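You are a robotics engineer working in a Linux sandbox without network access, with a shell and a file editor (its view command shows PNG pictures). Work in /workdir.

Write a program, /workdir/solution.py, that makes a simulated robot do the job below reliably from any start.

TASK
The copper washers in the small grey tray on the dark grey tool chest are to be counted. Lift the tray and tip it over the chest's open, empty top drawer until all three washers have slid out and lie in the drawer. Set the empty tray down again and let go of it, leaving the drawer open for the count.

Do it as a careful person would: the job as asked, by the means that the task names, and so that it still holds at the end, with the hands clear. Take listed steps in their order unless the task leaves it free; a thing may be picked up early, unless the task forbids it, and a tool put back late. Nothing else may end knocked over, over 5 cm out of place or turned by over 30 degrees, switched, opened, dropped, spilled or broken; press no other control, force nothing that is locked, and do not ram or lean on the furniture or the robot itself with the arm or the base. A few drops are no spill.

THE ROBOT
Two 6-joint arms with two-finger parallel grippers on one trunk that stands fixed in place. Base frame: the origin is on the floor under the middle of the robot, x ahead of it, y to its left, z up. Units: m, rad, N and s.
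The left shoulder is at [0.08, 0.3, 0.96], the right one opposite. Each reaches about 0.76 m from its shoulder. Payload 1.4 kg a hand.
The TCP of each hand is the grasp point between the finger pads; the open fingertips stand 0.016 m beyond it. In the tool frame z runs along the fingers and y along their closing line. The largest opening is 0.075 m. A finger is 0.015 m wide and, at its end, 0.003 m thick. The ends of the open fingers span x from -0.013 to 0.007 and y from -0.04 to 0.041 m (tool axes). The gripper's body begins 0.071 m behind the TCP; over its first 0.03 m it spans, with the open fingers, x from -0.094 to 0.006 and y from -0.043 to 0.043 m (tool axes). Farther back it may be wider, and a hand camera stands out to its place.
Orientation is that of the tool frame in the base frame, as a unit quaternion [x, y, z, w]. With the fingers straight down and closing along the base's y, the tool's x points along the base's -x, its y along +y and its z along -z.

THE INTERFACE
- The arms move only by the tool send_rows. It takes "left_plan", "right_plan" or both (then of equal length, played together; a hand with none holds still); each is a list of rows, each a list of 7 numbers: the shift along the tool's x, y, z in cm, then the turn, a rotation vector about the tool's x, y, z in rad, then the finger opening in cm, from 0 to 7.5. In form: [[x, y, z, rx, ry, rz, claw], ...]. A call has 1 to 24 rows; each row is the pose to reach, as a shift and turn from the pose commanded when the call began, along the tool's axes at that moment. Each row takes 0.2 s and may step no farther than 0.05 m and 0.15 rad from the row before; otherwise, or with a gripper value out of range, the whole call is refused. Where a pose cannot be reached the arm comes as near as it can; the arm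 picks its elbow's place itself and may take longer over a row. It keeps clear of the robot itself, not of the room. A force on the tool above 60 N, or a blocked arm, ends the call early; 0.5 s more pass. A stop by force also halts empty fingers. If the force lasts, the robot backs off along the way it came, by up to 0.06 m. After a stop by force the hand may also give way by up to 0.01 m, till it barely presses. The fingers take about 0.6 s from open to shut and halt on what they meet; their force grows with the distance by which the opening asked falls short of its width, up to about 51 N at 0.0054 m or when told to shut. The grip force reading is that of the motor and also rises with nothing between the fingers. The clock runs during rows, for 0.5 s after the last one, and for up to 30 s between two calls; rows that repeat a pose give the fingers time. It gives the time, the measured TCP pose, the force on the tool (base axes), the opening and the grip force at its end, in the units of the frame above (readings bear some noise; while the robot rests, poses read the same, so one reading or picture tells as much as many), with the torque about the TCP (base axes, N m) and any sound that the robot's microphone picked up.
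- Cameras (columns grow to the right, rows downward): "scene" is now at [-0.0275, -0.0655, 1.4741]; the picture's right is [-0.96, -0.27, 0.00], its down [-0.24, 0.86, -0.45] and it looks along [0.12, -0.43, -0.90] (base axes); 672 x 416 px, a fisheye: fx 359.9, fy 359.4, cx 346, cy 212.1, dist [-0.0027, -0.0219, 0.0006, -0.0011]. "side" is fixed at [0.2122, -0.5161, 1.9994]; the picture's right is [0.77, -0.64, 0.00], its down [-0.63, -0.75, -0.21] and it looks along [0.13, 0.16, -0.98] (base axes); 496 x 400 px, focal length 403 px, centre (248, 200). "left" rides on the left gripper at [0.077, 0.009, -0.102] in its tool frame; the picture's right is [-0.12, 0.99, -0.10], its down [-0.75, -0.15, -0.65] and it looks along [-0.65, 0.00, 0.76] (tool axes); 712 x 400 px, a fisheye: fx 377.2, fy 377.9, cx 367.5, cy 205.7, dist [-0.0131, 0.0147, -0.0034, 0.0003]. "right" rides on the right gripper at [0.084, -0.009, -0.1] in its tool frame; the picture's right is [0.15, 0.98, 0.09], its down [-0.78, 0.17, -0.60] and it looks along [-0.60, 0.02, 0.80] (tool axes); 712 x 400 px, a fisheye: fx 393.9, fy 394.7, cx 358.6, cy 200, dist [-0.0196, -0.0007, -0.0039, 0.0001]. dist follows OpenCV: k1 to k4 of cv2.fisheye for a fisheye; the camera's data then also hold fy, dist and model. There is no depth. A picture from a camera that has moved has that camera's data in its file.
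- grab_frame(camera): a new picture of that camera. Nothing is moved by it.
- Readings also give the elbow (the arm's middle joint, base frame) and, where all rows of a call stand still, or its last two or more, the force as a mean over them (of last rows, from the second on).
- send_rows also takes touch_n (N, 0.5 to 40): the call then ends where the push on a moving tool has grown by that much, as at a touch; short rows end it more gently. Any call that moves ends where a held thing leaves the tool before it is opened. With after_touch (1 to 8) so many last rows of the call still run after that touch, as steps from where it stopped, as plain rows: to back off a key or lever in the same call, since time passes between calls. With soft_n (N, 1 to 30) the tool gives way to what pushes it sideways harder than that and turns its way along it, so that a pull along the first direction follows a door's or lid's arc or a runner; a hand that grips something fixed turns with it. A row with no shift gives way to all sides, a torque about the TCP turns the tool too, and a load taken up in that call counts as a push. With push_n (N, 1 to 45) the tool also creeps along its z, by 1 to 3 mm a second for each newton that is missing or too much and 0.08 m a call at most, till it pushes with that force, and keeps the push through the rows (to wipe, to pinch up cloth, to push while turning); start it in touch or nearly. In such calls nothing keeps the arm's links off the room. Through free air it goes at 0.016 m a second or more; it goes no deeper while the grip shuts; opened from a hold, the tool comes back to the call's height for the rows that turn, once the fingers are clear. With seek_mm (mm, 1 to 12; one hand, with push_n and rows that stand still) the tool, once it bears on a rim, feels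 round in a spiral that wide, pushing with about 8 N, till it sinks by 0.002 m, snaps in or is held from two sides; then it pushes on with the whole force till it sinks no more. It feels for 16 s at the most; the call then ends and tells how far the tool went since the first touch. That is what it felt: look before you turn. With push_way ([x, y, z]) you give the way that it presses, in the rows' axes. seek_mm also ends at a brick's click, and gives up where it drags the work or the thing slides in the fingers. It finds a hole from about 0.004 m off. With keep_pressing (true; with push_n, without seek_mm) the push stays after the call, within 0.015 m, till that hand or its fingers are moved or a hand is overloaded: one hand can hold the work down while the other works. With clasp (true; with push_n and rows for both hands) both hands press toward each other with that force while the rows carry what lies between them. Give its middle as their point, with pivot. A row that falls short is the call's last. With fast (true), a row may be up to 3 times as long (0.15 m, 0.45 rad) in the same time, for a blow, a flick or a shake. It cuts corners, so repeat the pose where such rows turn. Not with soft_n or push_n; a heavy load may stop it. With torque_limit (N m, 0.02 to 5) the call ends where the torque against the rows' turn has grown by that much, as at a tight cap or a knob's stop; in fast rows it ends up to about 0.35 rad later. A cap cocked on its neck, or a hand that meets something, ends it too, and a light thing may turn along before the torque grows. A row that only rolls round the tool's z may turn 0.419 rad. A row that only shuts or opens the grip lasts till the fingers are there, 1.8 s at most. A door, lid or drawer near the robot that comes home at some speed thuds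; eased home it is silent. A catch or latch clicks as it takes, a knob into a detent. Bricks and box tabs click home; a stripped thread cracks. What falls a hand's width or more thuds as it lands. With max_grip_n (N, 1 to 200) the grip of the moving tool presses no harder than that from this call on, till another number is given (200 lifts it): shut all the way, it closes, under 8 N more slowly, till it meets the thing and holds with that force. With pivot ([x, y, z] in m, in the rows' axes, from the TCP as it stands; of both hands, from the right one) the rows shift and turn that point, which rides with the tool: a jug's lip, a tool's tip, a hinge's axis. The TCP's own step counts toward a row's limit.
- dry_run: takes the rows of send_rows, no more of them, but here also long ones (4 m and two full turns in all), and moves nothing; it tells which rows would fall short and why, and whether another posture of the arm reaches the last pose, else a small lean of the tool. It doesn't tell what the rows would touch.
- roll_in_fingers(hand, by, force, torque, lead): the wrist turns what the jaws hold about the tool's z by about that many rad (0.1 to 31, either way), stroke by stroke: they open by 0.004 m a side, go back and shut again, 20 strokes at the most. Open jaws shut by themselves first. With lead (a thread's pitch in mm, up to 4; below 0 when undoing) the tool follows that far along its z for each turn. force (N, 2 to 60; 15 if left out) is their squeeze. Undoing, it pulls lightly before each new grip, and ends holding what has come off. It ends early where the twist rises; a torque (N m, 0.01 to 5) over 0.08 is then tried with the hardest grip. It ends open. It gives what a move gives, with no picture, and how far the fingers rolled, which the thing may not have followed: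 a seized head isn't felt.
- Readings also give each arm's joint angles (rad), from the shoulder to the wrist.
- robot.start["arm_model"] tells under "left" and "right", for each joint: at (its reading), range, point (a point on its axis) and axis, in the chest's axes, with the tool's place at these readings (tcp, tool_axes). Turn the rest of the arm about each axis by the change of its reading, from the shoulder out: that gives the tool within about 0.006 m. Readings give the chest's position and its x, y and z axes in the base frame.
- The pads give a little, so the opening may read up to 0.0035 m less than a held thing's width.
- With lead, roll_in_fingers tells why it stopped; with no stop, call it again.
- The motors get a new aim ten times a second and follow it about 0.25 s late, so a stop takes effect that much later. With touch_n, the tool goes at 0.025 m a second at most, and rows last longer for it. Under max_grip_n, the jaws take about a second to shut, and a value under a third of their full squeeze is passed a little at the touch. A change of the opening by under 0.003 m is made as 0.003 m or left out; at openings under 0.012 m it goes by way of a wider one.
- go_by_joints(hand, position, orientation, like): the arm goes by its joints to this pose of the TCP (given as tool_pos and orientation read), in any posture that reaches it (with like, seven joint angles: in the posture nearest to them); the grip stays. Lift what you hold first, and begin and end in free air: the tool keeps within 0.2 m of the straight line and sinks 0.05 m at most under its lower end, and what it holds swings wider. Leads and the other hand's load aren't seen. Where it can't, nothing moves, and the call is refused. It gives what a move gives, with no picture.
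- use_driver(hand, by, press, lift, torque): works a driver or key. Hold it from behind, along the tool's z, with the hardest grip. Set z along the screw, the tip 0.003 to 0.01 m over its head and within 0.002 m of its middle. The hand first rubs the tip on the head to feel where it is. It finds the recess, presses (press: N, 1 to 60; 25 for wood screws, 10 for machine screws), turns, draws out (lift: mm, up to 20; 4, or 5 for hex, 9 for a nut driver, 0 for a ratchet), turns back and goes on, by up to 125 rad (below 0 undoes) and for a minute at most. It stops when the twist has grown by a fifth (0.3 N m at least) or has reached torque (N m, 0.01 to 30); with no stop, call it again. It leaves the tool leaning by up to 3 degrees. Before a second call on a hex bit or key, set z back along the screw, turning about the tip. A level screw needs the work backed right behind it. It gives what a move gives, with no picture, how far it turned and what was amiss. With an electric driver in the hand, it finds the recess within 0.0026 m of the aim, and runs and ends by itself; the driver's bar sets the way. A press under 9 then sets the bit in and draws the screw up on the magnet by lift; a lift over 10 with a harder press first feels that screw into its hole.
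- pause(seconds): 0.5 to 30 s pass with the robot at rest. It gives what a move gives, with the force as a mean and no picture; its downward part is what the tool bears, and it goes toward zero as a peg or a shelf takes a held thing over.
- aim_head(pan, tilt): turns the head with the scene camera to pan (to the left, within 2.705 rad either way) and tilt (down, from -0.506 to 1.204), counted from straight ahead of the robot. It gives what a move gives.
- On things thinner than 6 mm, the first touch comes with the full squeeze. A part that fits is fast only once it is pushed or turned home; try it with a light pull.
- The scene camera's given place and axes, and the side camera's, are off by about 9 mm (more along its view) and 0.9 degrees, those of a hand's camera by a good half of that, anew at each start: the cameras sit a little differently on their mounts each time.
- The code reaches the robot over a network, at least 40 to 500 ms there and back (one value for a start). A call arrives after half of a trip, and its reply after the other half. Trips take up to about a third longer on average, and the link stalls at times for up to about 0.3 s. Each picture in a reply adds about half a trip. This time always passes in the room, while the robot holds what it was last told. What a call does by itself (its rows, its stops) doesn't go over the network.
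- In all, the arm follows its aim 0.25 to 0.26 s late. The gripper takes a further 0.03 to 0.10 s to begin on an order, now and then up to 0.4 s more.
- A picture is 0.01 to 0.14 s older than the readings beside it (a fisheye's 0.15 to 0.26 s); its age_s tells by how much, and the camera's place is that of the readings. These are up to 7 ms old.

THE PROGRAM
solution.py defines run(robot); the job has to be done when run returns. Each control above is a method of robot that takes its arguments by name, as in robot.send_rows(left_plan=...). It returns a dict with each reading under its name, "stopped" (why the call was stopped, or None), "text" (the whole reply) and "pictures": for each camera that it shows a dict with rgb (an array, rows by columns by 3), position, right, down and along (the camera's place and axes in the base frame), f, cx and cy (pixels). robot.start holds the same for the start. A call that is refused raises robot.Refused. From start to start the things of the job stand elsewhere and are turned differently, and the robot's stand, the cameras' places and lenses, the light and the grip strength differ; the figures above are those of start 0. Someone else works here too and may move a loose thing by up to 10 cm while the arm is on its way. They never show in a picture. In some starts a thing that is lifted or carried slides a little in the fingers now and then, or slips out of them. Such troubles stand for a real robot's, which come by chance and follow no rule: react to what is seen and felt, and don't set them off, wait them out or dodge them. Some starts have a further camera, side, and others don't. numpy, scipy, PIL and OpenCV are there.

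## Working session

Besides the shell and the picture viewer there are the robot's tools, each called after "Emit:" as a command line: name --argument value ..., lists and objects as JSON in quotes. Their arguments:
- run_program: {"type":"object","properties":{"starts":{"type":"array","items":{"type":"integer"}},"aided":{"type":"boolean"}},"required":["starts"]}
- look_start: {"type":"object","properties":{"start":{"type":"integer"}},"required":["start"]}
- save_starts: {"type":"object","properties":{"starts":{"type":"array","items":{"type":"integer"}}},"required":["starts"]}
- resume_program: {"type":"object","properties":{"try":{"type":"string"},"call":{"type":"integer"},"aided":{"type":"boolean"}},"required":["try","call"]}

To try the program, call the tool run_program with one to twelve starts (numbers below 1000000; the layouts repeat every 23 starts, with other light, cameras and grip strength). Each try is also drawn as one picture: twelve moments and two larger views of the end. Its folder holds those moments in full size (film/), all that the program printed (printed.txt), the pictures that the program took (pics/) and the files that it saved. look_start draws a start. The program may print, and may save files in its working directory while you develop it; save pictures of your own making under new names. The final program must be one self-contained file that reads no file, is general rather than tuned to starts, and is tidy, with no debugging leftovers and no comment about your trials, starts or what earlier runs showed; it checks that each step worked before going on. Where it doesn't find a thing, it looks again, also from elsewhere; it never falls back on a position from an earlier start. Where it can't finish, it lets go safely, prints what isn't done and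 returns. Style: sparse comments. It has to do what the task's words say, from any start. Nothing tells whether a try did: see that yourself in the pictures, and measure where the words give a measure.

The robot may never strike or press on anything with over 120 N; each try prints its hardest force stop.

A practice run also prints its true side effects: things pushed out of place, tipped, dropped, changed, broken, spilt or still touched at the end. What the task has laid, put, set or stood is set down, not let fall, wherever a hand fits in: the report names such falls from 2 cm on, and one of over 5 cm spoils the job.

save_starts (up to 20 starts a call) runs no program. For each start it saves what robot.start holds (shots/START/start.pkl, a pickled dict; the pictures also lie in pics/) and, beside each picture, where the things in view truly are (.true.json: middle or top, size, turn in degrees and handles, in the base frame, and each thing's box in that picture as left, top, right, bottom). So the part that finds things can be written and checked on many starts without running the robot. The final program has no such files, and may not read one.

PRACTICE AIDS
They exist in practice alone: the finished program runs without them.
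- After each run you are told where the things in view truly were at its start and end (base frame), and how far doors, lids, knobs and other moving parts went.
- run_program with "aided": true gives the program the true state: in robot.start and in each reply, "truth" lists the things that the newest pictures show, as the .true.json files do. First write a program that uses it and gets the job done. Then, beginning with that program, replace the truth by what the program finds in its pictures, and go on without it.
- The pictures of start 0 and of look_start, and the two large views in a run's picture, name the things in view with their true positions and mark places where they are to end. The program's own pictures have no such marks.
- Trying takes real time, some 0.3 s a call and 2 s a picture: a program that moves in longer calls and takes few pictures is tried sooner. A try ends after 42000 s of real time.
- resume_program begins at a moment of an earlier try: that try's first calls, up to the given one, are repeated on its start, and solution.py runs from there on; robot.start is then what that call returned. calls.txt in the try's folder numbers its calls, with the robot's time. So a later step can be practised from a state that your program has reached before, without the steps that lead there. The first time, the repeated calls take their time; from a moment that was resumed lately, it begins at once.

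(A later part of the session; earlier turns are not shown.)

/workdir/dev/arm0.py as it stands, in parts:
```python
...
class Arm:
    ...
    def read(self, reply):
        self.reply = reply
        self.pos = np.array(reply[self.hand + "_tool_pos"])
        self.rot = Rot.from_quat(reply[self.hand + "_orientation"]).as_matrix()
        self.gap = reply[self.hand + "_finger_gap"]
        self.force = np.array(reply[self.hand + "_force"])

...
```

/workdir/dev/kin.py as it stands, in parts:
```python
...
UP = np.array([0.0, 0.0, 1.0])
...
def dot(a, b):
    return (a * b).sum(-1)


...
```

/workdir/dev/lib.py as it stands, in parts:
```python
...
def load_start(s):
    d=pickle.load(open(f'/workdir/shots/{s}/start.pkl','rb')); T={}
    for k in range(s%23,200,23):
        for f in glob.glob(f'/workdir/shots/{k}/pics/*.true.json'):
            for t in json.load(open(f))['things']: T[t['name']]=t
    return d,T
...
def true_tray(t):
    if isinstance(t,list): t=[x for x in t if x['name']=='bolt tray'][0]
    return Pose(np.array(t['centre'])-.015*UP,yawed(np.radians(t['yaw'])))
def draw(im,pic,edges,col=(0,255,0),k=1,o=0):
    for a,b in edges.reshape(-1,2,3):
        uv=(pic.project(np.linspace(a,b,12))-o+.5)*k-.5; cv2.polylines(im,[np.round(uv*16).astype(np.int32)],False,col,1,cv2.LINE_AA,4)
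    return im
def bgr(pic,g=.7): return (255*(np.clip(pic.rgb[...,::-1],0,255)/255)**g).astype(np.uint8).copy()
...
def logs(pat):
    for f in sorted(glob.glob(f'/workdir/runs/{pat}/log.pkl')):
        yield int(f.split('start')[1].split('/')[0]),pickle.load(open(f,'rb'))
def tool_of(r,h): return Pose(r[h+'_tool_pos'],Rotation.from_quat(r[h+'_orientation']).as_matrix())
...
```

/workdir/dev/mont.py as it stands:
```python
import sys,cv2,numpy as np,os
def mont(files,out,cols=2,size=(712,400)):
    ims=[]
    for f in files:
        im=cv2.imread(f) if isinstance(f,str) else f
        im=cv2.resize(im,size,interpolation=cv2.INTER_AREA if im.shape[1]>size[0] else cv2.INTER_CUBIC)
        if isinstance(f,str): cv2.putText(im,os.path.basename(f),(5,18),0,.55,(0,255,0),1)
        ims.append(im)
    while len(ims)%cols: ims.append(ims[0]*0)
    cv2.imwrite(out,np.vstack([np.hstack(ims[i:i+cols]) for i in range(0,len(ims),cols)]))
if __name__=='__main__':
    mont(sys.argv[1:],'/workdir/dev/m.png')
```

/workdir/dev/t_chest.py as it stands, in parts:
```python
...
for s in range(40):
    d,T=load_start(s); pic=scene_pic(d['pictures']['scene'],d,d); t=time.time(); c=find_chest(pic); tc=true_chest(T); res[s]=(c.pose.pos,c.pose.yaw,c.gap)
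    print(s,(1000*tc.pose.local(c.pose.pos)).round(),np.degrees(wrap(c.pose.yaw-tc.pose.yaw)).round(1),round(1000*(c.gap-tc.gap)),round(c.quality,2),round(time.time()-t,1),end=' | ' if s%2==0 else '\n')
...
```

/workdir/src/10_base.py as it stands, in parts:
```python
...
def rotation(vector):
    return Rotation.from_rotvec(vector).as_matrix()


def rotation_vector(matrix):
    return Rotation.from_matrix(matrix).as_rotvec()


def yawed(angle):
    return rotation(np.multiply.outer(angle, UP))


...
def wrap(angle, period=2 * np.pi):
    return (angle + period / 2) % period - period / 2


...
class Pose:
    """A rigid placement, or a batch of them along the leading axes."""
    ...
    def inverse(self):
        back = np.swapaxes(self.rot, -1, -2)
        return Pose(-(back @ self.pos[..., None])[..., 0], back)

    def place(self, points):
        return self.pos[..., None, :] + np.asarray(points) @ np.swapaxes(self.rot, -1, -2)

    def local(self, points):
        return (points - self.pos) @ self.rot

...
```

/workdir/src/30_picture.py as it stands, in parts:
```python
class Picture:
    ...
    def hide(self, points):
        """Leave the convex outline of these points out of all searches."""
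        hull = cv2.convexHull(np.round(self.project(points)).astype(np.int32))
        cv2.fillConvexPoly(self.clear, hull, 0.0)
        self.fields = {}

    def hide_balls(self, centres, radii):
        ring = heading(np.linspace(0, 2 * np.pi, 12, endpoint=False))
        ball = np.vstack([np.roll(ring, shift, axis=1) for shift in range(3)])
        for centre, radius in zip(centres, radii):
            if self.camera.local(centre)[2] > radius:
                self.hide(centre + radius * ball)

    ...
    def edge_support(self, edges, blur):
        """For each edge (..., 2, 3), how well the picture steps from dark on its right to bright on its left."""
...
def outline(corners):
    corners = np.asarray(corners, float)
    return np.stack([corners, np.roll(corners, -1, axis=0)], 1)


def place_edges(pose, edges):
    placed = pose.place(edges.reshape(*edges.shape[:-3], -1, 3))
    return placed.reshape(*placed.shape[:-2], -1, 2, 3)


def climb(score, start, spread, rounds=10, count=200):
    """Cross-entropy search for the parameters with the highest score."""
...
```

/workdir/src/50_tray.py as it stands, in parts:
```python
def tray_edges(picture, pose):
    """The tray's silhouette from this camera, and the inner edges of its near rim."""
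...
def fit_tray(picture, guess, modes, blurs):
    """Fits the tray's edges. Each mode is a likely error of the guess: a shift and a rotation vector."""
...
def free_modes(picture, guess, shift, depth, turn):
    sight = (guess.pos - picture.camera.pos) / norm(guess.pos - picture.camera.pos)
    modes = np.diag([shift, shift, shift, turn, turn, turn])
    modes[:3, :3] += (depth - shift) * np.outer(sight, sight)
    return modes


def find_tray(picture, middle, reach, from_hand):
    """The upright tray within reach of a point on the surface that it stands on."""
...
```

View /workdir/dev/m.png

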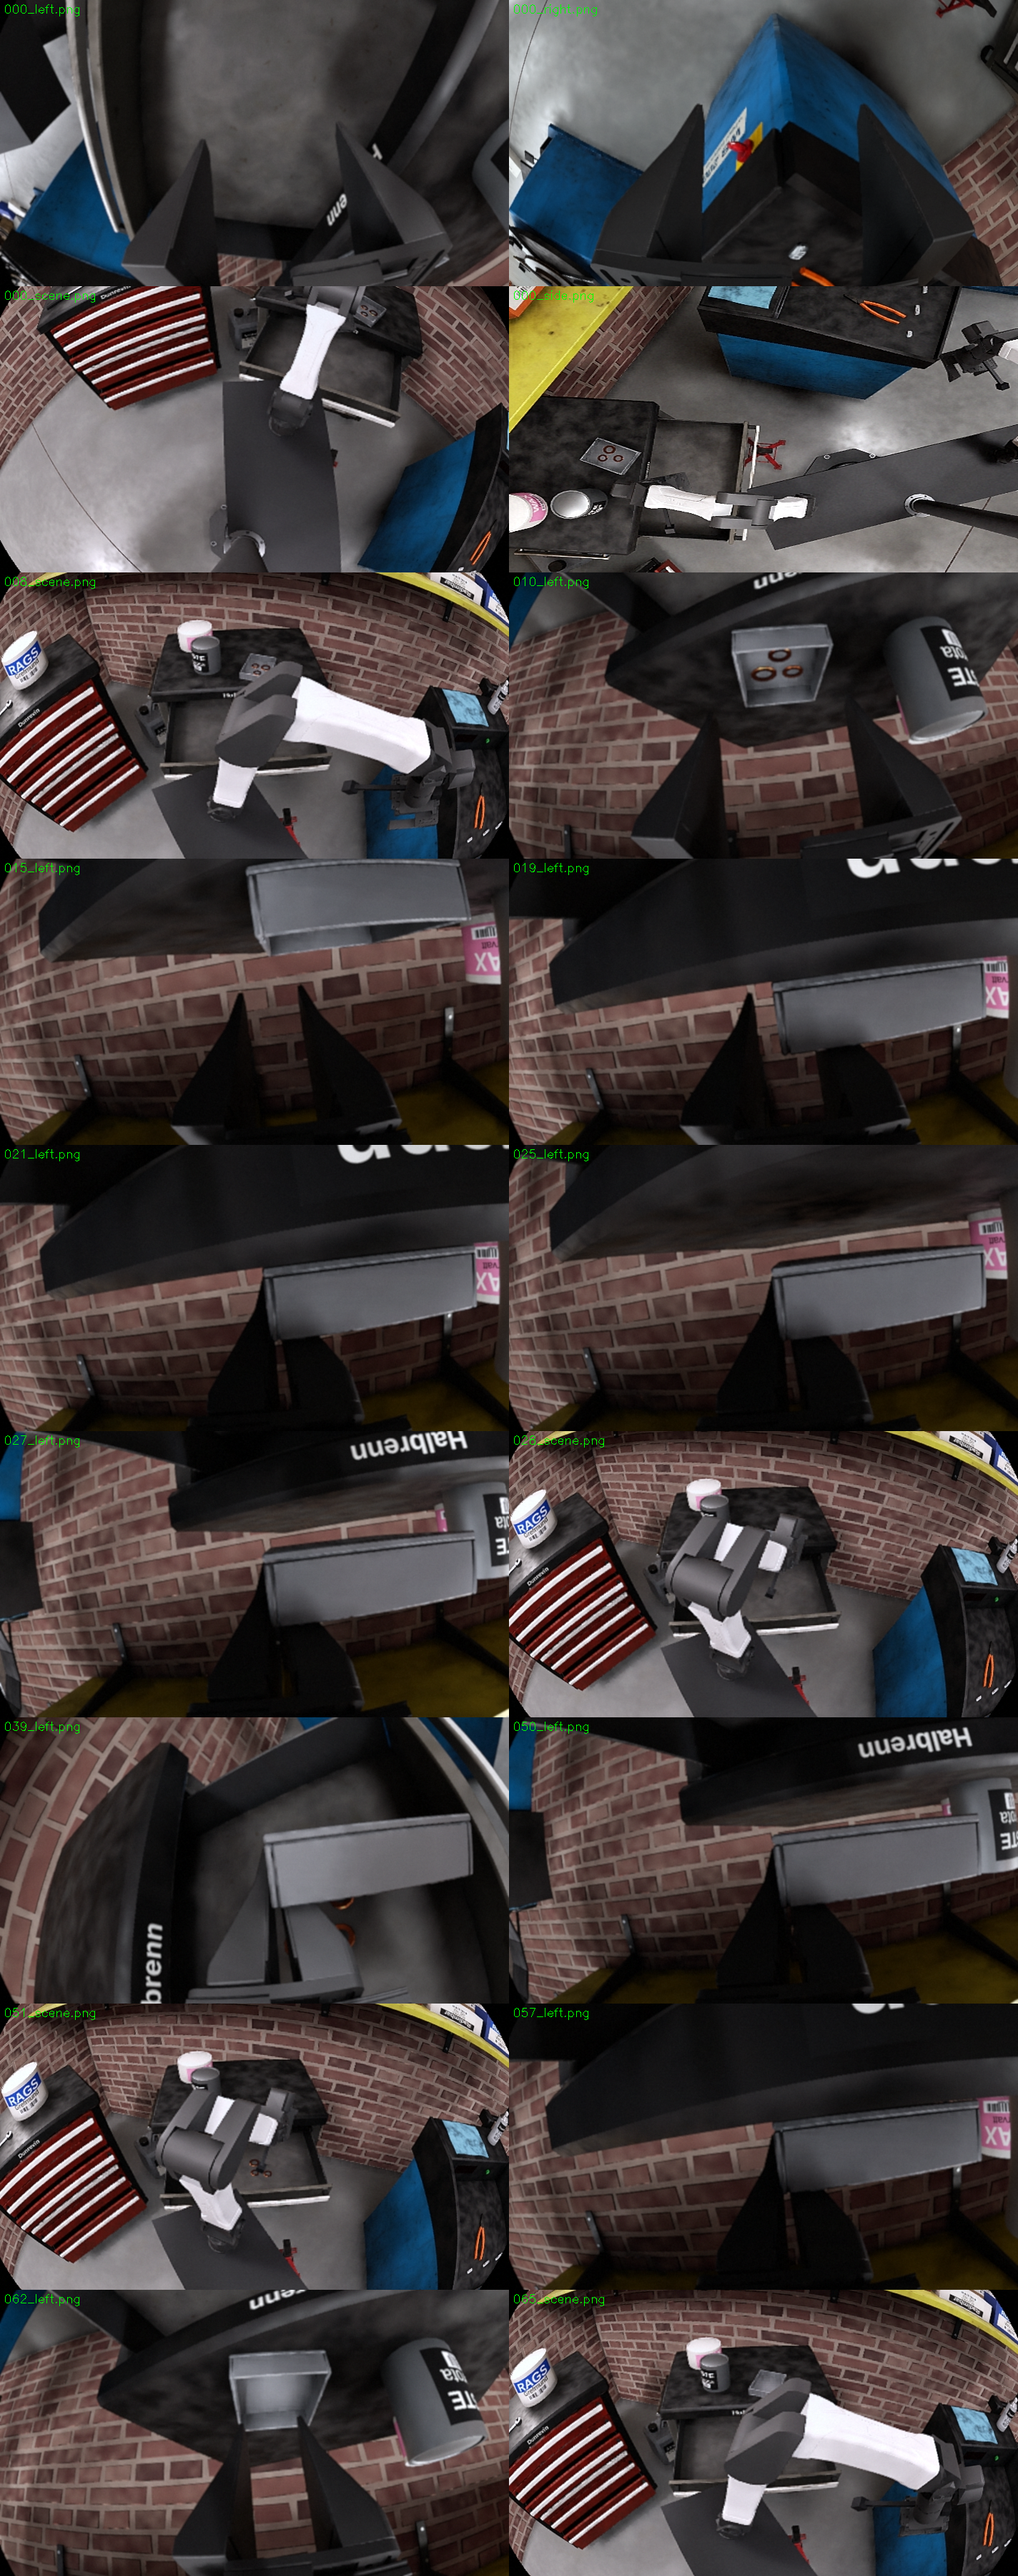

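```bash
cd /workdir/dev; cat > t_f0.py <<'E'
from lib import *
out=[]
for s,log in logs('008*'):
    for e in log:
        if e['tag'] in('above',):
            pic=Picture(e['pic']); out.append(bgr(pic,.5))
mont(out,'m.png',2)
E
python t_f0.py
```

```text
(no output)
```

View /workdir/dev/m.png

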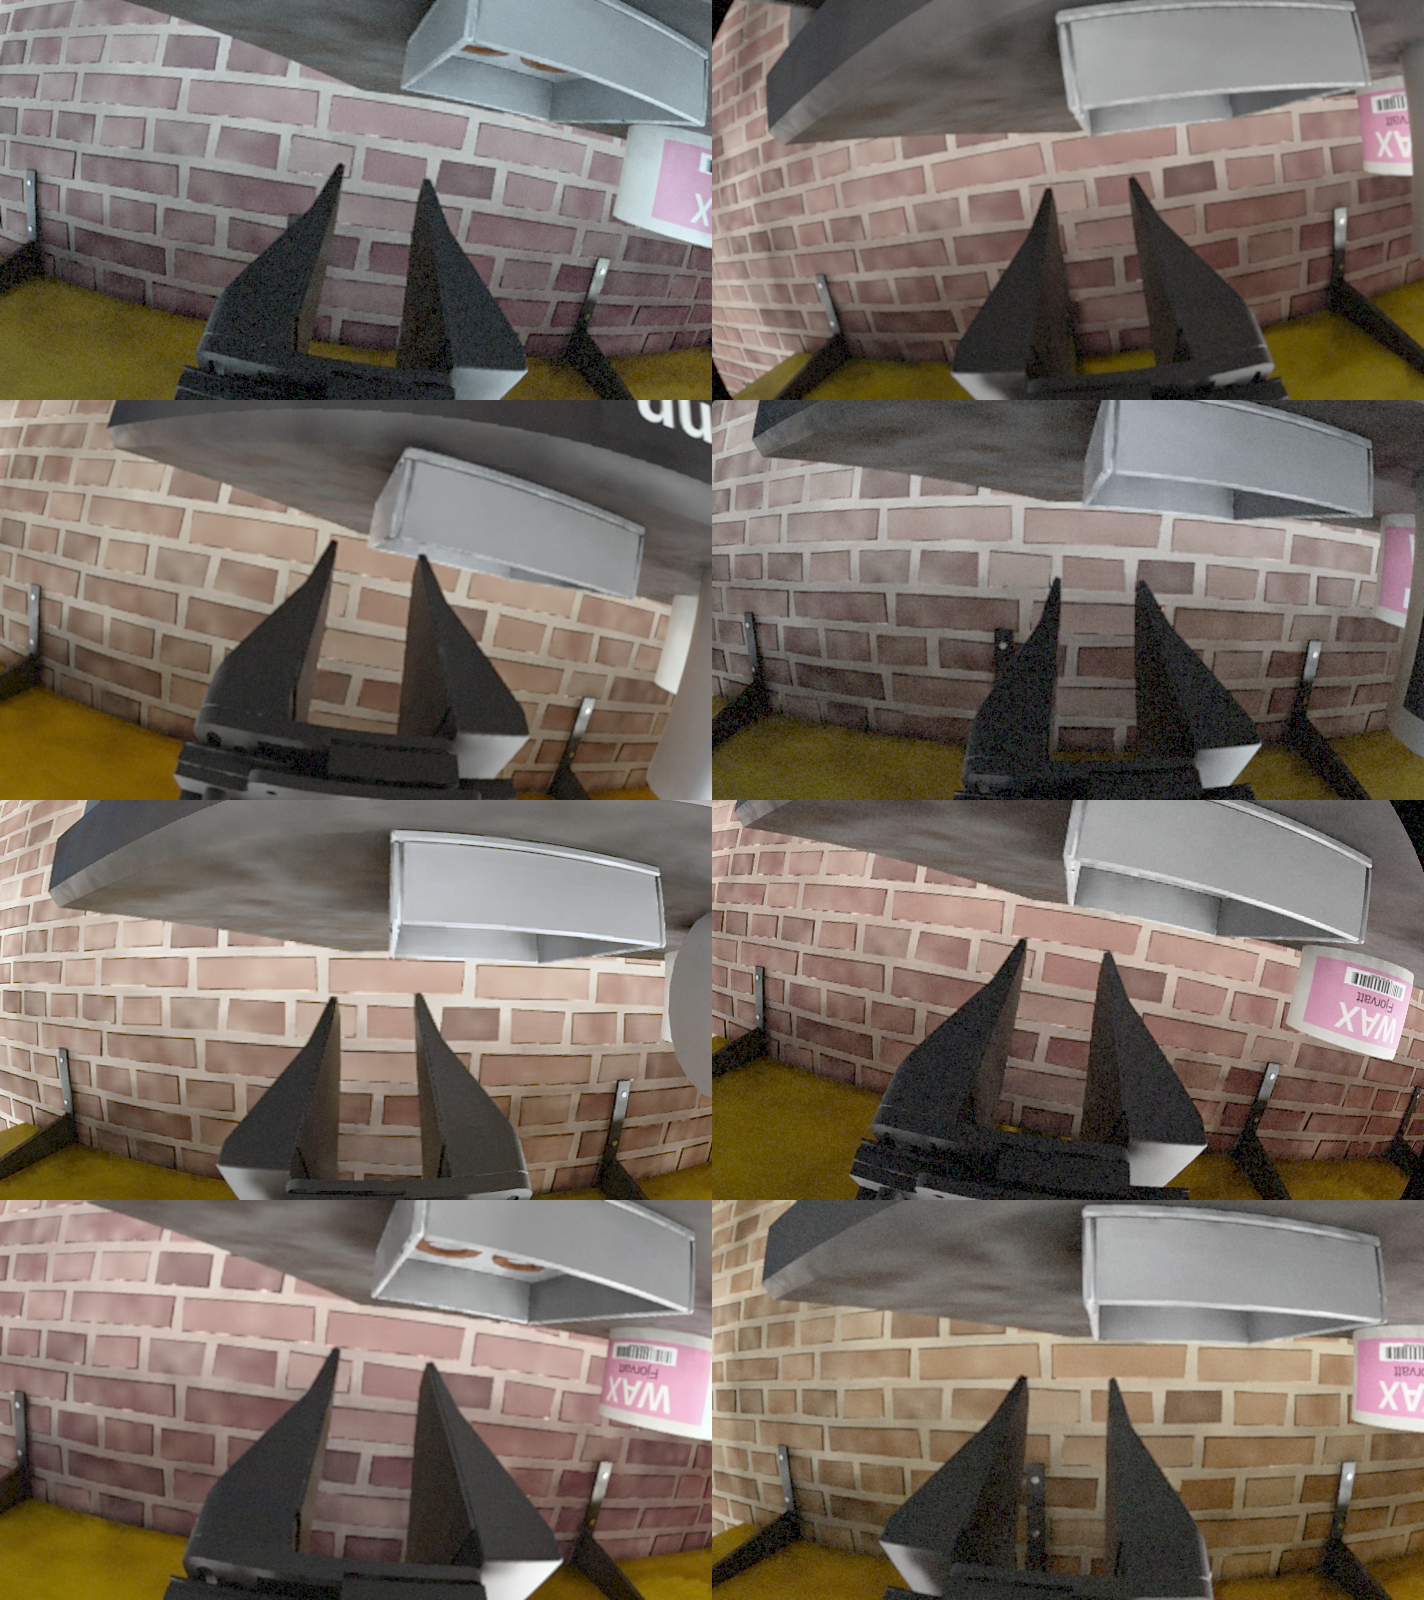

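```bash
cd /workdir/dev; cat > t_f1.py <<'E'
from lib import *
V=[]
for s,log in logs('008*'):
    V.append([(Picture(e['pic']),tool_of(e['reply'],e['hand']),e['reply'][e['hand']+'_finger_gap']) for e in log if e['tag'] in('above','far','endfar')])
for s in range(40):
    d,T=load_start(s)
    for h in('left','right'): V.append([(Picture(d['pictures'][h]),tool_of(d,h),d[h+'_finger_gap'])])
def edges(m,gap):
    m=np.atleast_2d(m); o=np.zeros(len(m)); x=o+.006
    P=np.stack([np.stack(p,-1) for p in[(x,m[:,0],o-.04),(x,m[:,1],m[:,2]),(x,m[:,3],m[:,4]),(m[:,5],m[:,8],m[:,4]),(m[:,6],m[:,8],o-.012),(m[:,7],m[:,8],o-.04)]],1)
    P=P+[0,gap/2,0]; E=np.stack([P[:,:-1],P[:,1:]],2)
    return np.concatenate([E[:,:,::-1],E*[1,-1,1]],1)
W=np.tile([1,1,.4,1,1],2); W=W/W.sum()
def corr(X): return Pose(X[...,:3]*.004,rotation(X[...,3:]*.008))
def sc(v,X,m,blur): return np.mean([p.edge_support(place_edges(t@corr(X),edges(m,g)),blur)@W for p,t,g in v],0)
m=np.array([.023,.009,-.012,.002,.015,.003,-.02,-.07,0])
for it in range(6):
    Xs=[];Q=[]
    for v in V:
        X=climb(lambda X:sc(v,X,m,4.)-.003*dot(X,X),np.zeros(6),np.ones(6),6)
        X=climb(lambda X:sc(v,X,m,1.5)-.003*dot(X,X),X,np.ones(6)*[.3,.3,.3,.7,.7,.7],10)
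        Xs.append(X);Q.append(sc(v,X[None],m,1.5)[0])
    Xs=np.array(Xs);Q=np.array(Q); ok=Q>.55
    print(it,ok.sum(),Q[ok].mean().round(3),Xs[ok].mean(0)*[4,4,4,.46,.46,.46],Xs[ok].std(0)*[4,4,4,.46,.46,.46],m*1000)
    X0=Xs-Xs[ok].mean(0)*[1,0,1,0,1,0]
    m=climb(lambda M:np.mean([sc(v,X[None],M,1.5) for v,X,k in zip(V,X0,ok) if k],0),m,[.001,.001,.003,.0005,.002,.002,.003,.005,.0003],12,100)
print(Q.round(2)); print(Xs[:8]*[4,4,4,.46,.46,.46])
out=[]
for v,X in list(zip(V,Xs))[:4]:
    p,t,g=v[1]; out.append(draw(cv2.resize(bgr(p,.5)[120:400,170:570],None,fx=2,fy=2),p,place_edges(t@corr(X),edges(m,g)[0]),k=2,o=np.array([170,120])))
mont(out,'m.png',2,(800,560))
E
time python t_f1.py
```

```text
0 8 0.614 [-4.098  0.387  4.387 -0.057  1.436 -0.151] [4.805 4.433 5.668 0.314 0.108 0.12 ] [ 23.   9. -12.   2.  15.   3. -20. -70.   0.]
1 17 0.663 [-0.142  0.182  0.165  0.032 -0.189 -0.062] [6.126 3.274 6.836 0.232 0.167 0.174] [ 20.295   8.848 -22.178   1.26   18.88   -2.448 -29.844 -44.504  -0.073]
2 24 0.719 [ 0.062 -0.014 -0.291  0.099  0.074 -0.113] [5.342 3.089 6.201 0.215 0.15  0.224] [ 18.576   8.42  -16.831   0.477  17.243  -6.897 -29.945 -42.318   0.027]
3 26 0.718 [ 0.155 -0.087  0.546  0.077  0.042 -0.087] [5.392 3.017 6.031 0.201 0.151 0.241] [ 18.389   8.066 -15.89    0.846  16.519  -7.506 -28.036 -42.182   0.006]
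4 26 0.72 [-0.09  -0.072  0.479  0.082  0.129 -0.07 ] [5.385 3.023 6.003 0.209 0.158 0.242] [ 18.702   7.862 -14.349   0.963  16.662  -7.638 -26.806 -41.871  -0.047]
5 27 0.715 [ 0.285 -0.145  0.128  0.075  0.077 -0.058] [5.64  2.998 6.226 0.222 0.16  0.254] [ 18.619   7.442 -13.21    1.156  16.674  -7.425 -27.297 -42.69    0.029]
[0.72 0.63 0.61 0.71 0.77 0.75 0.71 0.66 0.8  0.48 0.34 0.58 0.39 0.41 0.34 0.21 0.31 0.17 0.65 0.4  0.9  0.55 0.19 0.25 0.37 0.81 0.32 0.67 0.4  0.53 0.25 0.75 0.63 0.72 0.44 0.26 0.4  0.43 0.45
 0.38 0.45 0.27 0.44 0.37 0.37 0.44 0.36 0.25 0.17 0.31 0.84 0.46 0.35 0.25 0.8  0.43 0.25 0.51 0.43 0.35 0.39 0.23 0.33 0.22 0.38 0.39 0.88 0.57 0.2  0.15 0.25 0.76 0.31 0.67 0.42 0.43 0.34 0.83
 0.68 0.67 0.43 0.34 0.35 0.35 0.37 0.23 0.44 0.38]
[[  2.256   1.772   6.294   0.338   0.299  -0.116]
 [  3.442  -2.702  -5.526  -0.014  -0.024  -0.569]
 [  0.903   2.011   4.389   0.044   0.155   0.173]
 [-13.18    4.118   8.081   0.157   0.145   0.31 ]
 [-10.097  -4.378   6.008   0.084   0.292  -0.118]
 [  2.249   2.184  -4.457  -0.369   0.28   -0.552]
 [  8.445   1.976  -3.624   0.047   0.139  -0.006]
 [ -4.938  -1.329  -0.791  -0.13    0.049   0.101]]
real	0m35.310s
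user	0m34.529s
sys	0m0.874s
```

View /workdir/dev/m.png

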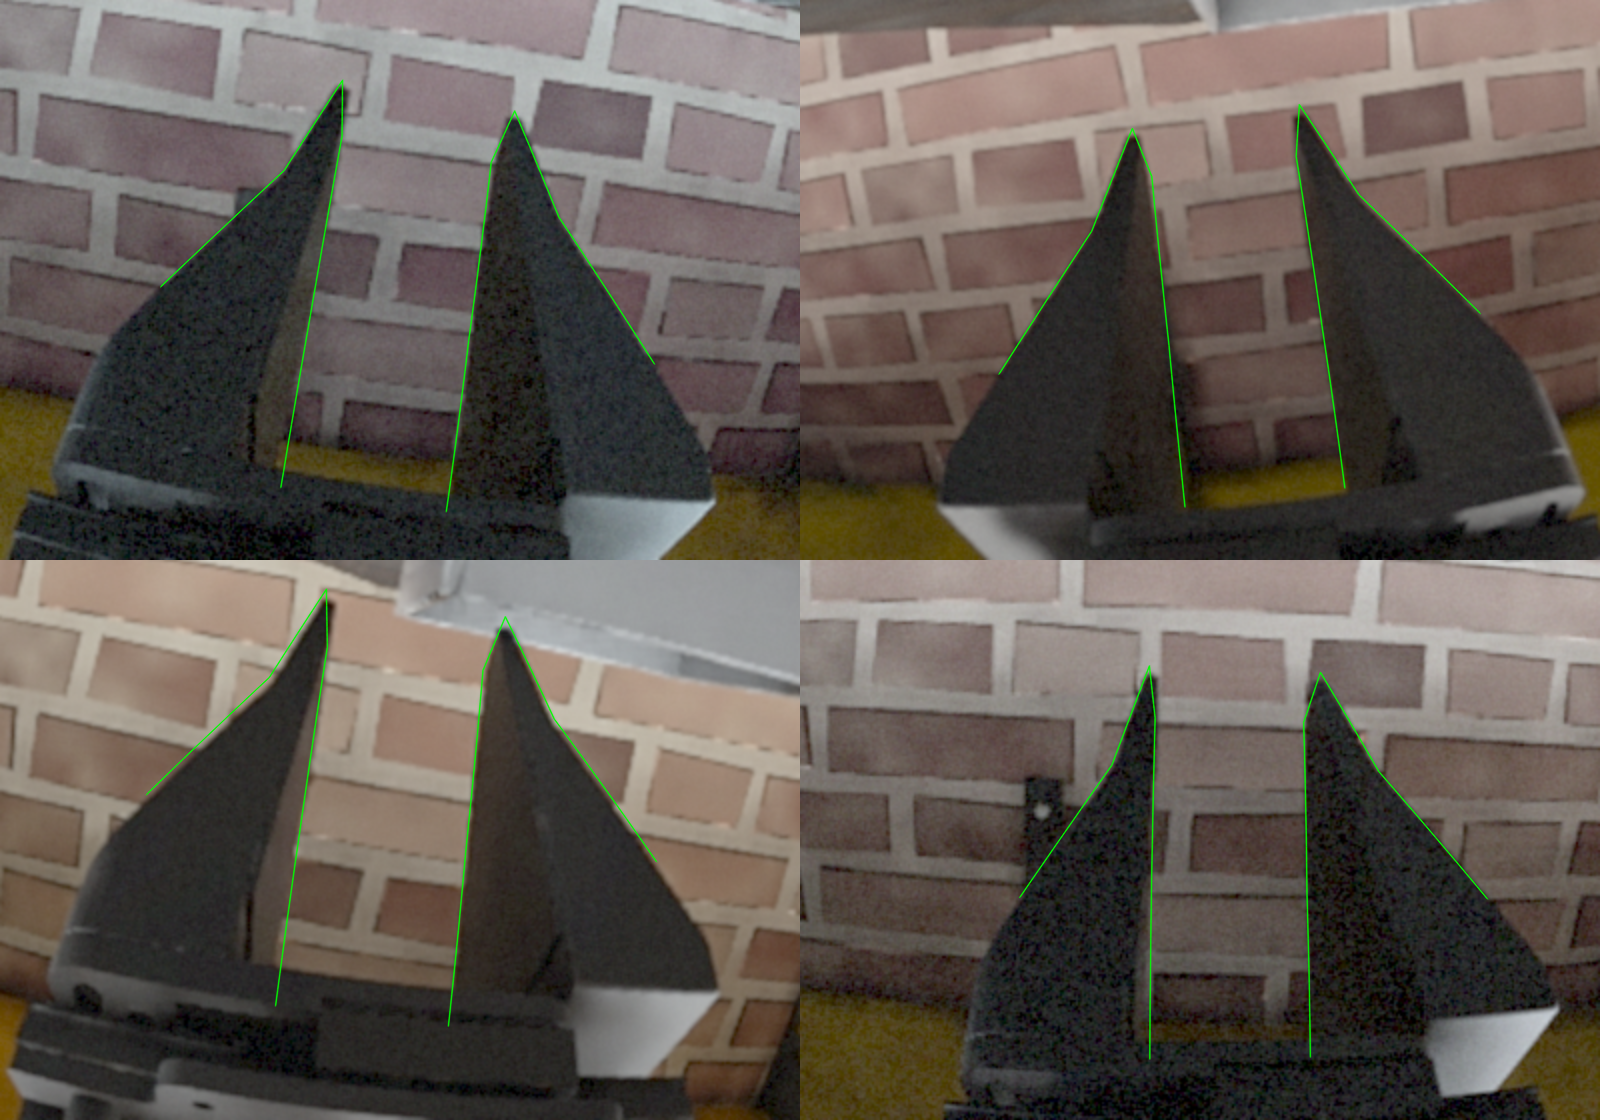

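```bash
cd /workdir; cat > src/45_mask.py <<'E'
# One finger's outline as the hand camera sees it, from its inner face, in the tool frame.
FINGER = np.array([(0.006, 0.0186, -0.04), (0.006, 0.0074, -0.013), (0.006, 0.0016, 0.015), (0.006, 0, 0.015),
                   (-0.008, 0, 0.015), (-0.027, 0, -0.012), (-0.04, 0, -0.035)])


def fit_mount(given, views):
    """The hand camera's true place in the tool frame, from the fingers in its (picture, opening) views."""
    weights = np.tile([1, 1, 0.2, 0.5, 1, 0.6], 2) / 8.6
    finger = outline(FINGER)[:-1]

    def mounts(trials):
        return given @ Pose(trials[..., :3] * [0.0035, 0.0035, 0.008], rotation(trials[..., 3:] * 0.006))

    def score(trials, blur):
        tools, total = mounts(trials).inverse(), 0
        for picture, gap in views:
            edges = finger + [0, gap / 2, 0]
            edges = np.concatenate([edges[:, ::-1], edges * [1, -1, 1]])
            total += picture.edge_support(place_edges(picture.camera @ tools, edges), blur) @ weights
        return total / len(views) - 0.003 * dot(trials, trials)

    best = climb(lambda t: score(t, 4.0), np.zeros(6), np.ones(6), 6, 400)
    return mounts(climb(lambda t: score(t, 1.5), best, [0.3, 0.3, 0.3, 0.7, 0.7, 0.7]))


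def hide_fingers(picture, tool, gap):
    points = np.vstack([FINGER, (0.006, 0.028, -0.055), (0.006, 0.028, -0.08), (-0.06, 0, -0.08)]) + [0, gap / 2, 0]
    for side in (1, -1):
        for part in ([1, 2, 3, 4, 5], [0, 1, 5, 6, 7, 8, 9]):
            picture.hide(tool.place(points[part] * [1, side, 1]))


def hide_robot(picture, postures):
    (x0, y0, _), (x1, y1, z) = PLATE
    for y in np.arange(y0, y1 - 0.01, (y1 - y0) / 6):
        picture.hide(np.array([[x, y + side, z] for x in (x0 / 2, x1 + 0.012) for side in (0, (y1 - y0) / 6)]))
    for posture in postures:
        upper_arm = np.linspace(posture.shoulder - 0.03 * UP, posture.balls[-1], 7)
        picture.hide_balls([*posture.balls, *upper_arm], np.r_[posture.radii, [0.045] * 7] + 0.006)
E
cd dev; cat > t_f2.py <<'E'
from lib import *
out=[]
for s,log in logs('008*'):
    d,T=load_start(s); h=log[0]['hand']
    given=tool_of(d,h).inverse()@Picture(d['pictures'][h]).camera; views=[]; tray=None
    for e in log:
        if e['cam']=='scene' or e['tag'] in('endfar',): continue
        gap=e['reply'][h+'_finger_gap']; t=time.time()
        if e['tag'] in('far','above'): views.append((Picture(e['pic']),gap)); mount=fit_mount(given,views)
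        pic=Picture(e['pic']); tool=pic.camera@given.inverse(); pic.camera=tool@mount; hide_fingers(pic,tool,gap)
        if e['tag']=='far':
            tt=true_tray(e['truth']); tray=find_tray(pic,tt.pos,.1,True)[0]
            if abs(wrap(tray.yaw-tt.yaw,np.pi))>.5: g=Pose(tray.pos,tt.rot); tray=fit_tray(pic,g,free_modes(pic,g,.01,.03,.06),(8.,4.,2.,1.))
            if abs(wrap(tray.yaw-tt.yaw))>2: q=tray.quality; tray=tray@Pose(np.zeros(3),yawed(np.pi)); tray.quality=q
            g=tray
        else:
            g=tray if e['tag'] in('above','at','shut') else tool@hold
            tray=fit_tray(pic,g,free_modes(pic,g,.006,.006,.03) if e['tag']=='above' else free_modes(pic,g,.003,.003,.02),(8.,4.,2.))
        hold=tool.inverse()@tray
        print(s,e['tag'],'mount',(1000*given.local(mount.pos)).round(),'drift',(1000*(tool.pos-tool_of(e['reply'],h).pos)).round(1),'tcp',(1000*tray.local(tool.pos)).round(1),'chg',(1000*(tray.local(tool.pos)-g.local(tool.pos))).round(1),np.degrees(rotation_vector(tt.rot.T@tray.rot)).round(1),round(tray.quality,2),round(time.time()-t,1))
        if e['tag'] in('above','at','shut'): out.append(draw(bgr(pic,.5),pic,place_edges(tray,np.concatenate(tray_edges(pic,tray))))[:300,262:])
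mont(out,'m.png',3,(375,250))
E
python t_f2.py
```

```text
0 far mount [-2.  4. -3.] drift [-0.4  0.2  0. ] tcp [-108.9  -73.1  149.1] chg [0. 0. 0.] [-1.8  2.8 -2.5] 0.9 0.7
0 above mount [-3.  4. -3.] drift [-0.   0.3  0. ] tcp [-28.2 -59.7  81.5] chg [-6.8 -2.7 -7.8] [-1.2 -1.2 -1.6] 0.43 0.3
0 at mount [-3.  4. -3.] drift [-0.1  0.1  0.1] tcp [-29.2 -58.2  32.8] chg [-3.8 -1.2  1.3] [-0.6  2.2 -2.5] 0.49 0.1
0 shut mount [-3.  4. -3.] drift [0.1 0.2 0.1] tcp [-28.9 -61.6  35.4] chg [ 0.1 -3.3  2.8] [ 0.6  5.7 -2.5] 0.44 0.1
0 lift mount [-3.  4. -3.] drift [ 0.3  0.1 -0.6] tcp [-30.  -63.5  35.3] chg [-1.  -1.9 -0.1] [-1.8  8.8 -0.4] 0.64 0.1
0 out mount [-3.  4. -3.] drift [0.4 0.7 0. ] tcp [-35.2 -66.3  43.5] chg [-5.3 -2.8  8.2] [-3.7  5.3  0.2] 0.36 0.1
1 far mount [ 3. -2.  6.] drift [-1.4  0.8 -0.3] tcp [-137.   -16.   136.7] chg [0. 0. 0.] [ 0.1 -1.3  1.4] 0.93 0.6
1 above mount [ 3. -1.  6.] drift [-0.2  0.3 -0.2] tcp [-37.1 -48.3  66. ] chg [-2.5  5.2 -0. ] [ 0.2 -1.8  1.2] 0.43 0.3
1 at mount [ 3. -1.  6.] drift [-0.4  0.1 -0.2] tcp [-32.4 -42.9  16.8] chg [ 6.7  4.2 -2.9] [-0.8 -3.4  1.6] 0.62 0.1
1 shut mount [ 3. -1.  6.] drift [-0.1  0.  -0.1] tcp [-28.1 -60.9  18.5] chg [  4.1 -18.    1.6] [ 0.8 -4.3  0.3] 0.64 0.1
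1 lift mount [ 3. -1.  6.] drift [-0.1  0.3 -0.3] tcp [-33.8 -69.3  16.9] chg [-5.7 -8.4 -1.6] [ 0.4 -2.9 -0.2] 0.6 0.2
1 out mount [ 3. -1.  6.] drift [-0.3  0.3 -0.1] tcp [-38.4 -69.7  15.7] chg [-4.6 -0.4 -1.2] [ 0.5 -0.3 -2. ] 0.63 0.1
1 tipped mount [ 3. -1.  6.] drift [0.2 0.2 0.3] tcp [-44.4 -59.2  17.2] chg [-6.  10.5  1.5] [-113.    55.9   39. ] 0.63 0.1
1 back mount [ 3. -1.  6.] drift [0.6 0.4 0.6] tcp [-37.  -57.8  19.5] chg [7.5 1.5 2.4] [-1.9  5.4  1.4] 0.51 0.1
1 down mount [ 3. -1.  6.] drift [-0.7  0.5 -0.5] tcp [-34.5 -69.3  18.9] chg [  2.4 -11.5  -0.6] [ 0.2 -3.8  0.7] 0.69 0.1
11 far mount [-1.  2. -2.] drift [ 0.3  0.6 -0.1] tcp [-123.7 -143.   136.7] chg [0. 0. 0.] [ 3.1 -3.6  1.3] 0.9 0.7
11 above mount [-2.  2. -2.] drift [0.5 0.1 0.5] tcp [-13.6 -46.5  30.2] chg [ 19.4  20.2 -19.7] [ 3.  -6.6  0.9] 0.6 0.3
11 at mount [-2.  2. -2.] drift [0.6 0.2 0.5] tcp [ -4.7 -39.9   4.3] chg [9.7 3.5 4.7] [ 2.2 -7.1  1.8] 0.34 0.1
11 shut mount [-2.  2. -2.] drift [0.3 0.4 0.2] tcp [ -6.5 -45.6  11. ] chg [-0.6 -4.2  7.6] [ 3.1 -7.5  0.1] 0.44 0.1
11 lift mount [-2.  2. -2.] drift [0.4 0.4 0.4] tcp [-12.9 -53.2  19.2] chg [-6.4 -7.6  8.1] [ 1.5 -7.4  0.1] 0.39 0.1
11 out mount [-2.  2. -2.] drift [ 0.2  0.5 -0.5] tcp [-18.  -62.4  13.1] chg [-5.1 -9.2 -6.1] [-1.4 -5.4  2.5] 0.28 0.1
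11 tipped mount [-2.  2. -2.] drift [ 0.4  0.3 -0.4] tcp [-33.6 -46.4  19.4] chg [-15.6  16.    6.3] [-126.3    6.6   51.8] 0.69 0.1
11 back mount [-2.  2. -2.] drift [ 0.3 -0.3 -0.1] tcp [-35.9 -57.6  19.5] chg [ -2.3 -11.2   0.2] [-0.7 -2.   0.2] 0.49 0.1
11 down mount [-2.  2. -2.] drift [0.3 0.3 0.1] tcp [-40.2 -49.7  22.3] chg [-4.4  7.9  2.8] [ 3.3 -0.5 -0.6] 0.52 0.1
2 far mount [ -3.  -5. -16.] drift [-0.1  0.4  0. ] tcp [-130.1  -51.3  148.6] chg [0. 0. 0.] [ 2.2 -0.4  0.6] 0.92 0.7
2 above mount [ -3.  -4. -16.] drift [-0.3  0.3  0.6] tcp [-54.9 -53.8  83.1] chg [-22.4   1.6   3.8] [2.4 8.1 1.9] 0.63 0.3
2 at mount [ -3.  -4. -16.] drift [-0.2 -0.1  0.1] tcp [-46.9 -58.5  39.6] chg [ 1.3 -1.4  8. ] [-1.3  6.1  3.3] 0.44 0.1
2 shut mount [ -3.  -4. -16.] drift [-0.2  0.   0.1] tcp [-53.4 -62.5  38.6] chg [-6.9 -4.3 -1.7] [-1.8  6.5  5.1] 0.43 0.1
2 lift mount [ -3.  -4. -16.] drift [-0.1 -0.   0.2] tcp [-53.7 -56.9  22. ] chg [ -0.3   5.6 -16.6] [-2.   9.   7.2] 0.54 0.1
2 out mount [ -3.  -4. -16.] drift [-0.1 -0.1  0.2] tcp [-59.8 -60.6  19.2] chg [-6.2 -3.7 -2.8] [-2.9  9.   8.9] 0.6 0.1
2 tipped mount [ -3.  -4. -16.] drift [ 0.1 -0.2 -0.4] tcp [-60.4 -60.1  19.3] chg [-0.6  0.5  0.1] [-125.    53.4   56.9] 0.66 0.1
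2 back mount [ -3.  -4. -16.] drift [0.1 0.1 0.2] tcp [-60.1 -60.7  19.4] chg [ 0.3 -0.6  0.1] [-2.8  7.   9.1] 0.56 0.1
2 down mount [ -3.  -4. -16.] drift [-0.2  0.2  0.3] tcp [-53.  -61.5  20.7] chg [ 7.  -0.9  1.4] [-1.2 -1.   8.5] 0.65 0.1
20 far mount [  2.  -5. -11.] drift [0.4 0.2 0.3] tcp [-132.4  -28.6  135.3] chg [0. 0. 0.] [ 3.8 -1.4 -2. ] 0.93 0.6
20 above mount [  3.  -5. -11.] drift [ 0.1 -0.3  0. ] tcp [-44.6 -53.1  65.6] chg [-5.5  3.5 -3.9] [ 4.3  0.1 -0.1] 0.83 0.3
20 at mount [  3.  -5. -11.] drift [ 0.2 -0.1 -0.2] tcp [-38.6 -62.   16.4] chg [-2.7 -4.1 -2.4] [ 4.  -2.5  2.3] 0.68 0.1
20 shut mount [  3.  -5. -11.] drift [-0.2  0.2  0.2] tcp [-41.5 -63.3  15.1] chg [-2.8 -4.1 -3. ] [ 2.8 -2.1  1.4] 0.61 0.1
20 lift mount [  3.  -5. -11.] drift [-0.   0.3  0.1] tcp [-39.7 -62.4  15.4] chg [1.7 0.9 0.4] [ 0.8 -0.6  0.3] 0.63 0.1
20 out mount [  3.  -5. -11.] drift [-0.2 -0.   0.1] tcp [-55.4 -53.6  23.9] chg [-15.6   8.8   8.5] [ 3.8 -3.6  1.4] 0.48 0.1
4 far mount [-2. -2.  4.] drift [-0.5 -0.  -0.5] tcp [-124.5  -46.7  143.3] chg [0. 0. 0.] [ 2.6 -1.2  2.3] 0.92 0.7
4 above mount [-2. -1.  4.] drift [ 0.5 -0.4  1.2] tcp [-29.  -46.9  63.6] chg [ 3.7  8.6 -5.5] [ 0.3 -2.4 -0.3] 0.46 0.3
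4 at mount [-2. -1.  4.] drift [ 0.1 -1.3  0. ] tcp [-15.5 -60.8  17.1] chg [ 15.7 -12.2  -0.9] [ 2.3 -3.1 -0.8] 0.54 0.1
4 shut mount [-2. -1.  4.] drift [-0.2 -0.3  0.1] tcp [-15.5 -62.2  20.7] chg [-1.  -2.1  3. ] [ 2.3  0.8 -1.2] 0.63 0.1
4 lift mount [-2. -1.  4.] drift [-0.3 -0.3  0.1] tcp [-22.4 -70.2  24. ] chg [-6.9 -8.   3.3] [-1.3  2.8 -0.3] 0.56 0.1
4 out mount [-2. -1.  4.] drift [-0.2 -0.6 -0.3] tcp [-19.8 -62.4  23.3] chg [ 2.6  7.8 -0.7] [-1.4  1.9 -0.4] 0.33 0.1
4 tipped mount [-2. -1.  4.] drift [ 0.2 -0.2  0.5] tcp [-30.  -71.5  21.9] chg [-10.3  -9.1  -1.4] [-125.4   44.    51.8] 0.44 0.1
5 far mount [-3.  3.  8.] drift [0.4 0.2 0. ] tcp [-146.   -33.9  142.6] chg [0. 0. 0.] [-1.8  0.7  0.4] 0.9 0.7
5 above mount [-3.  4.  8.] drift [ 0.4  0.5 -0.1] tcp [-33.7 -48.2  71.7] chg [ 0.9  2.5 -0.8] [-1.  -3.7 -0.6] 0.41 0.3
5 at mount [-3.  4.  8.] drift [ 0.4 -0.  -0.1] tcp [-30.6 -36.9  21.2] chg [ 6.8 10.7 -2.2] [-1.1 -3.   1.5] 0.48 0.1
5 shut mount [-3.  4.  8.] drift [ 0.1 -0.   0.2] tcp [-39.8 -29.   23. ] chg [-9.   8.7  1.7] [-0.6 -2.9  2.2] 0.42 0.1
5 lift mount [-3.  4.  8.] drift [ 0.   0.3 -0.5] tcp [-39.8 -28.7  23.4] chg [-0.1  0.4  0.4] [-0.5 -2.   1.2] 0.4 0.1
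5 out mount [-3.  4.  8.] drift [-0.  -0.1  0.1] tcp [-39.8 -30.9  23.1] chg [ 0.  -2.2 -0.3] [-1.3  1.5  1.6] 0.5 0.1
5 tipped mount [-3.  4.  8.] drift [ 0.4 -0.   0.1] tcp [-38.3 -22.5  24.8] chg [1.4 8.4 1.8] [-118.6   46.8   54.5] 0.5 0.1
5 back mount [-3.  4.  8.] drift [ 0.2  0.  -0. ] tcp [-34.1 -30.   23.5] chg [ 4.3 -7.5 -1.4] [-1.1  1.8  0.3] 0.49 0.1
5 down mount [-3.  4.  8.] drift [-0.1  0.8 -0.2] tcp [-40.4 -29.3  22.6] chg [-6.4  0.7 -0.8] [ 0.2 -4.1  0.3] 0.48 0.1
8 far mount [ 2. -5. -3.] drift [-0.2  0.1  0. ] tcp [-119.2   67.   132.5] chg [0. 0. 0.] [-1.8 -4.6 -0.4] 0.9 0.7
8 above mount [ 2. -4. -3.] drift [-0.4  0.1 -0. ] tcp [-43.2 -57.5  64.4] chg [ 4.4 -3.8  3.3] [-1.  -3.9  0.4] 0.72 0.3
8 at mount [ 2. -4. -3.] drift [-0.6 -0.1  0.1] tcp [-42.7 -57.2  19. ] chg [ 3.  -0.5 -0.7] [-0.7 -3.7  2.3] 0.55 0.1
8 shut mount [ 2. -4. -3.] drift [-0.   0.1  0.2] tcp [-37.6 -67.3  18.1] chg [  5.6 -10.1   0.5] [-0.2 -1.5  2.4] 0.55 0.1
8 lift mount [ 2. -4. -3.] drift [ 0.6 -0.8  0.5] tcp [-40.7 -67.8  17.9] chg [-3.1 -0.5 -0.3] [ 1.  -0.2  2.5] 0.5 0.1
8 out mount [ 2. -4. -3.] drift [-0.2  0.  -0.3] tcp [-40.3 -70.7  18.3] chg [ 0.4 -2.9  0.5] [ 0.1 -0.5  2.3] 0.48 0.1
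8 tipped mount [ 2. -4. -3.] drift [-0.2 -0.2  0.2] tcp [-42.  -66.5  18.2] chg [-1.8  4.3 -0.2] [-147.6    1.7   79.6] 0.53 0.1
8 back mount [ 2. -4. -3.] drift [-0.1  0.6  0.3] tcp [-53.9 -64.6  13.6] chg [-11.9   1.9  -4.5] [0.  0.4 0.5] 0.63 0.1
8 down mount [ 2. -4. -3.] drift [-0.2 -0.1  0.1] tcp [-48.3 -68.2  15.5] chg [ 5.6 -3.7  1.9] [-1.5 -1.1  1.8] 0.54 0.1
```

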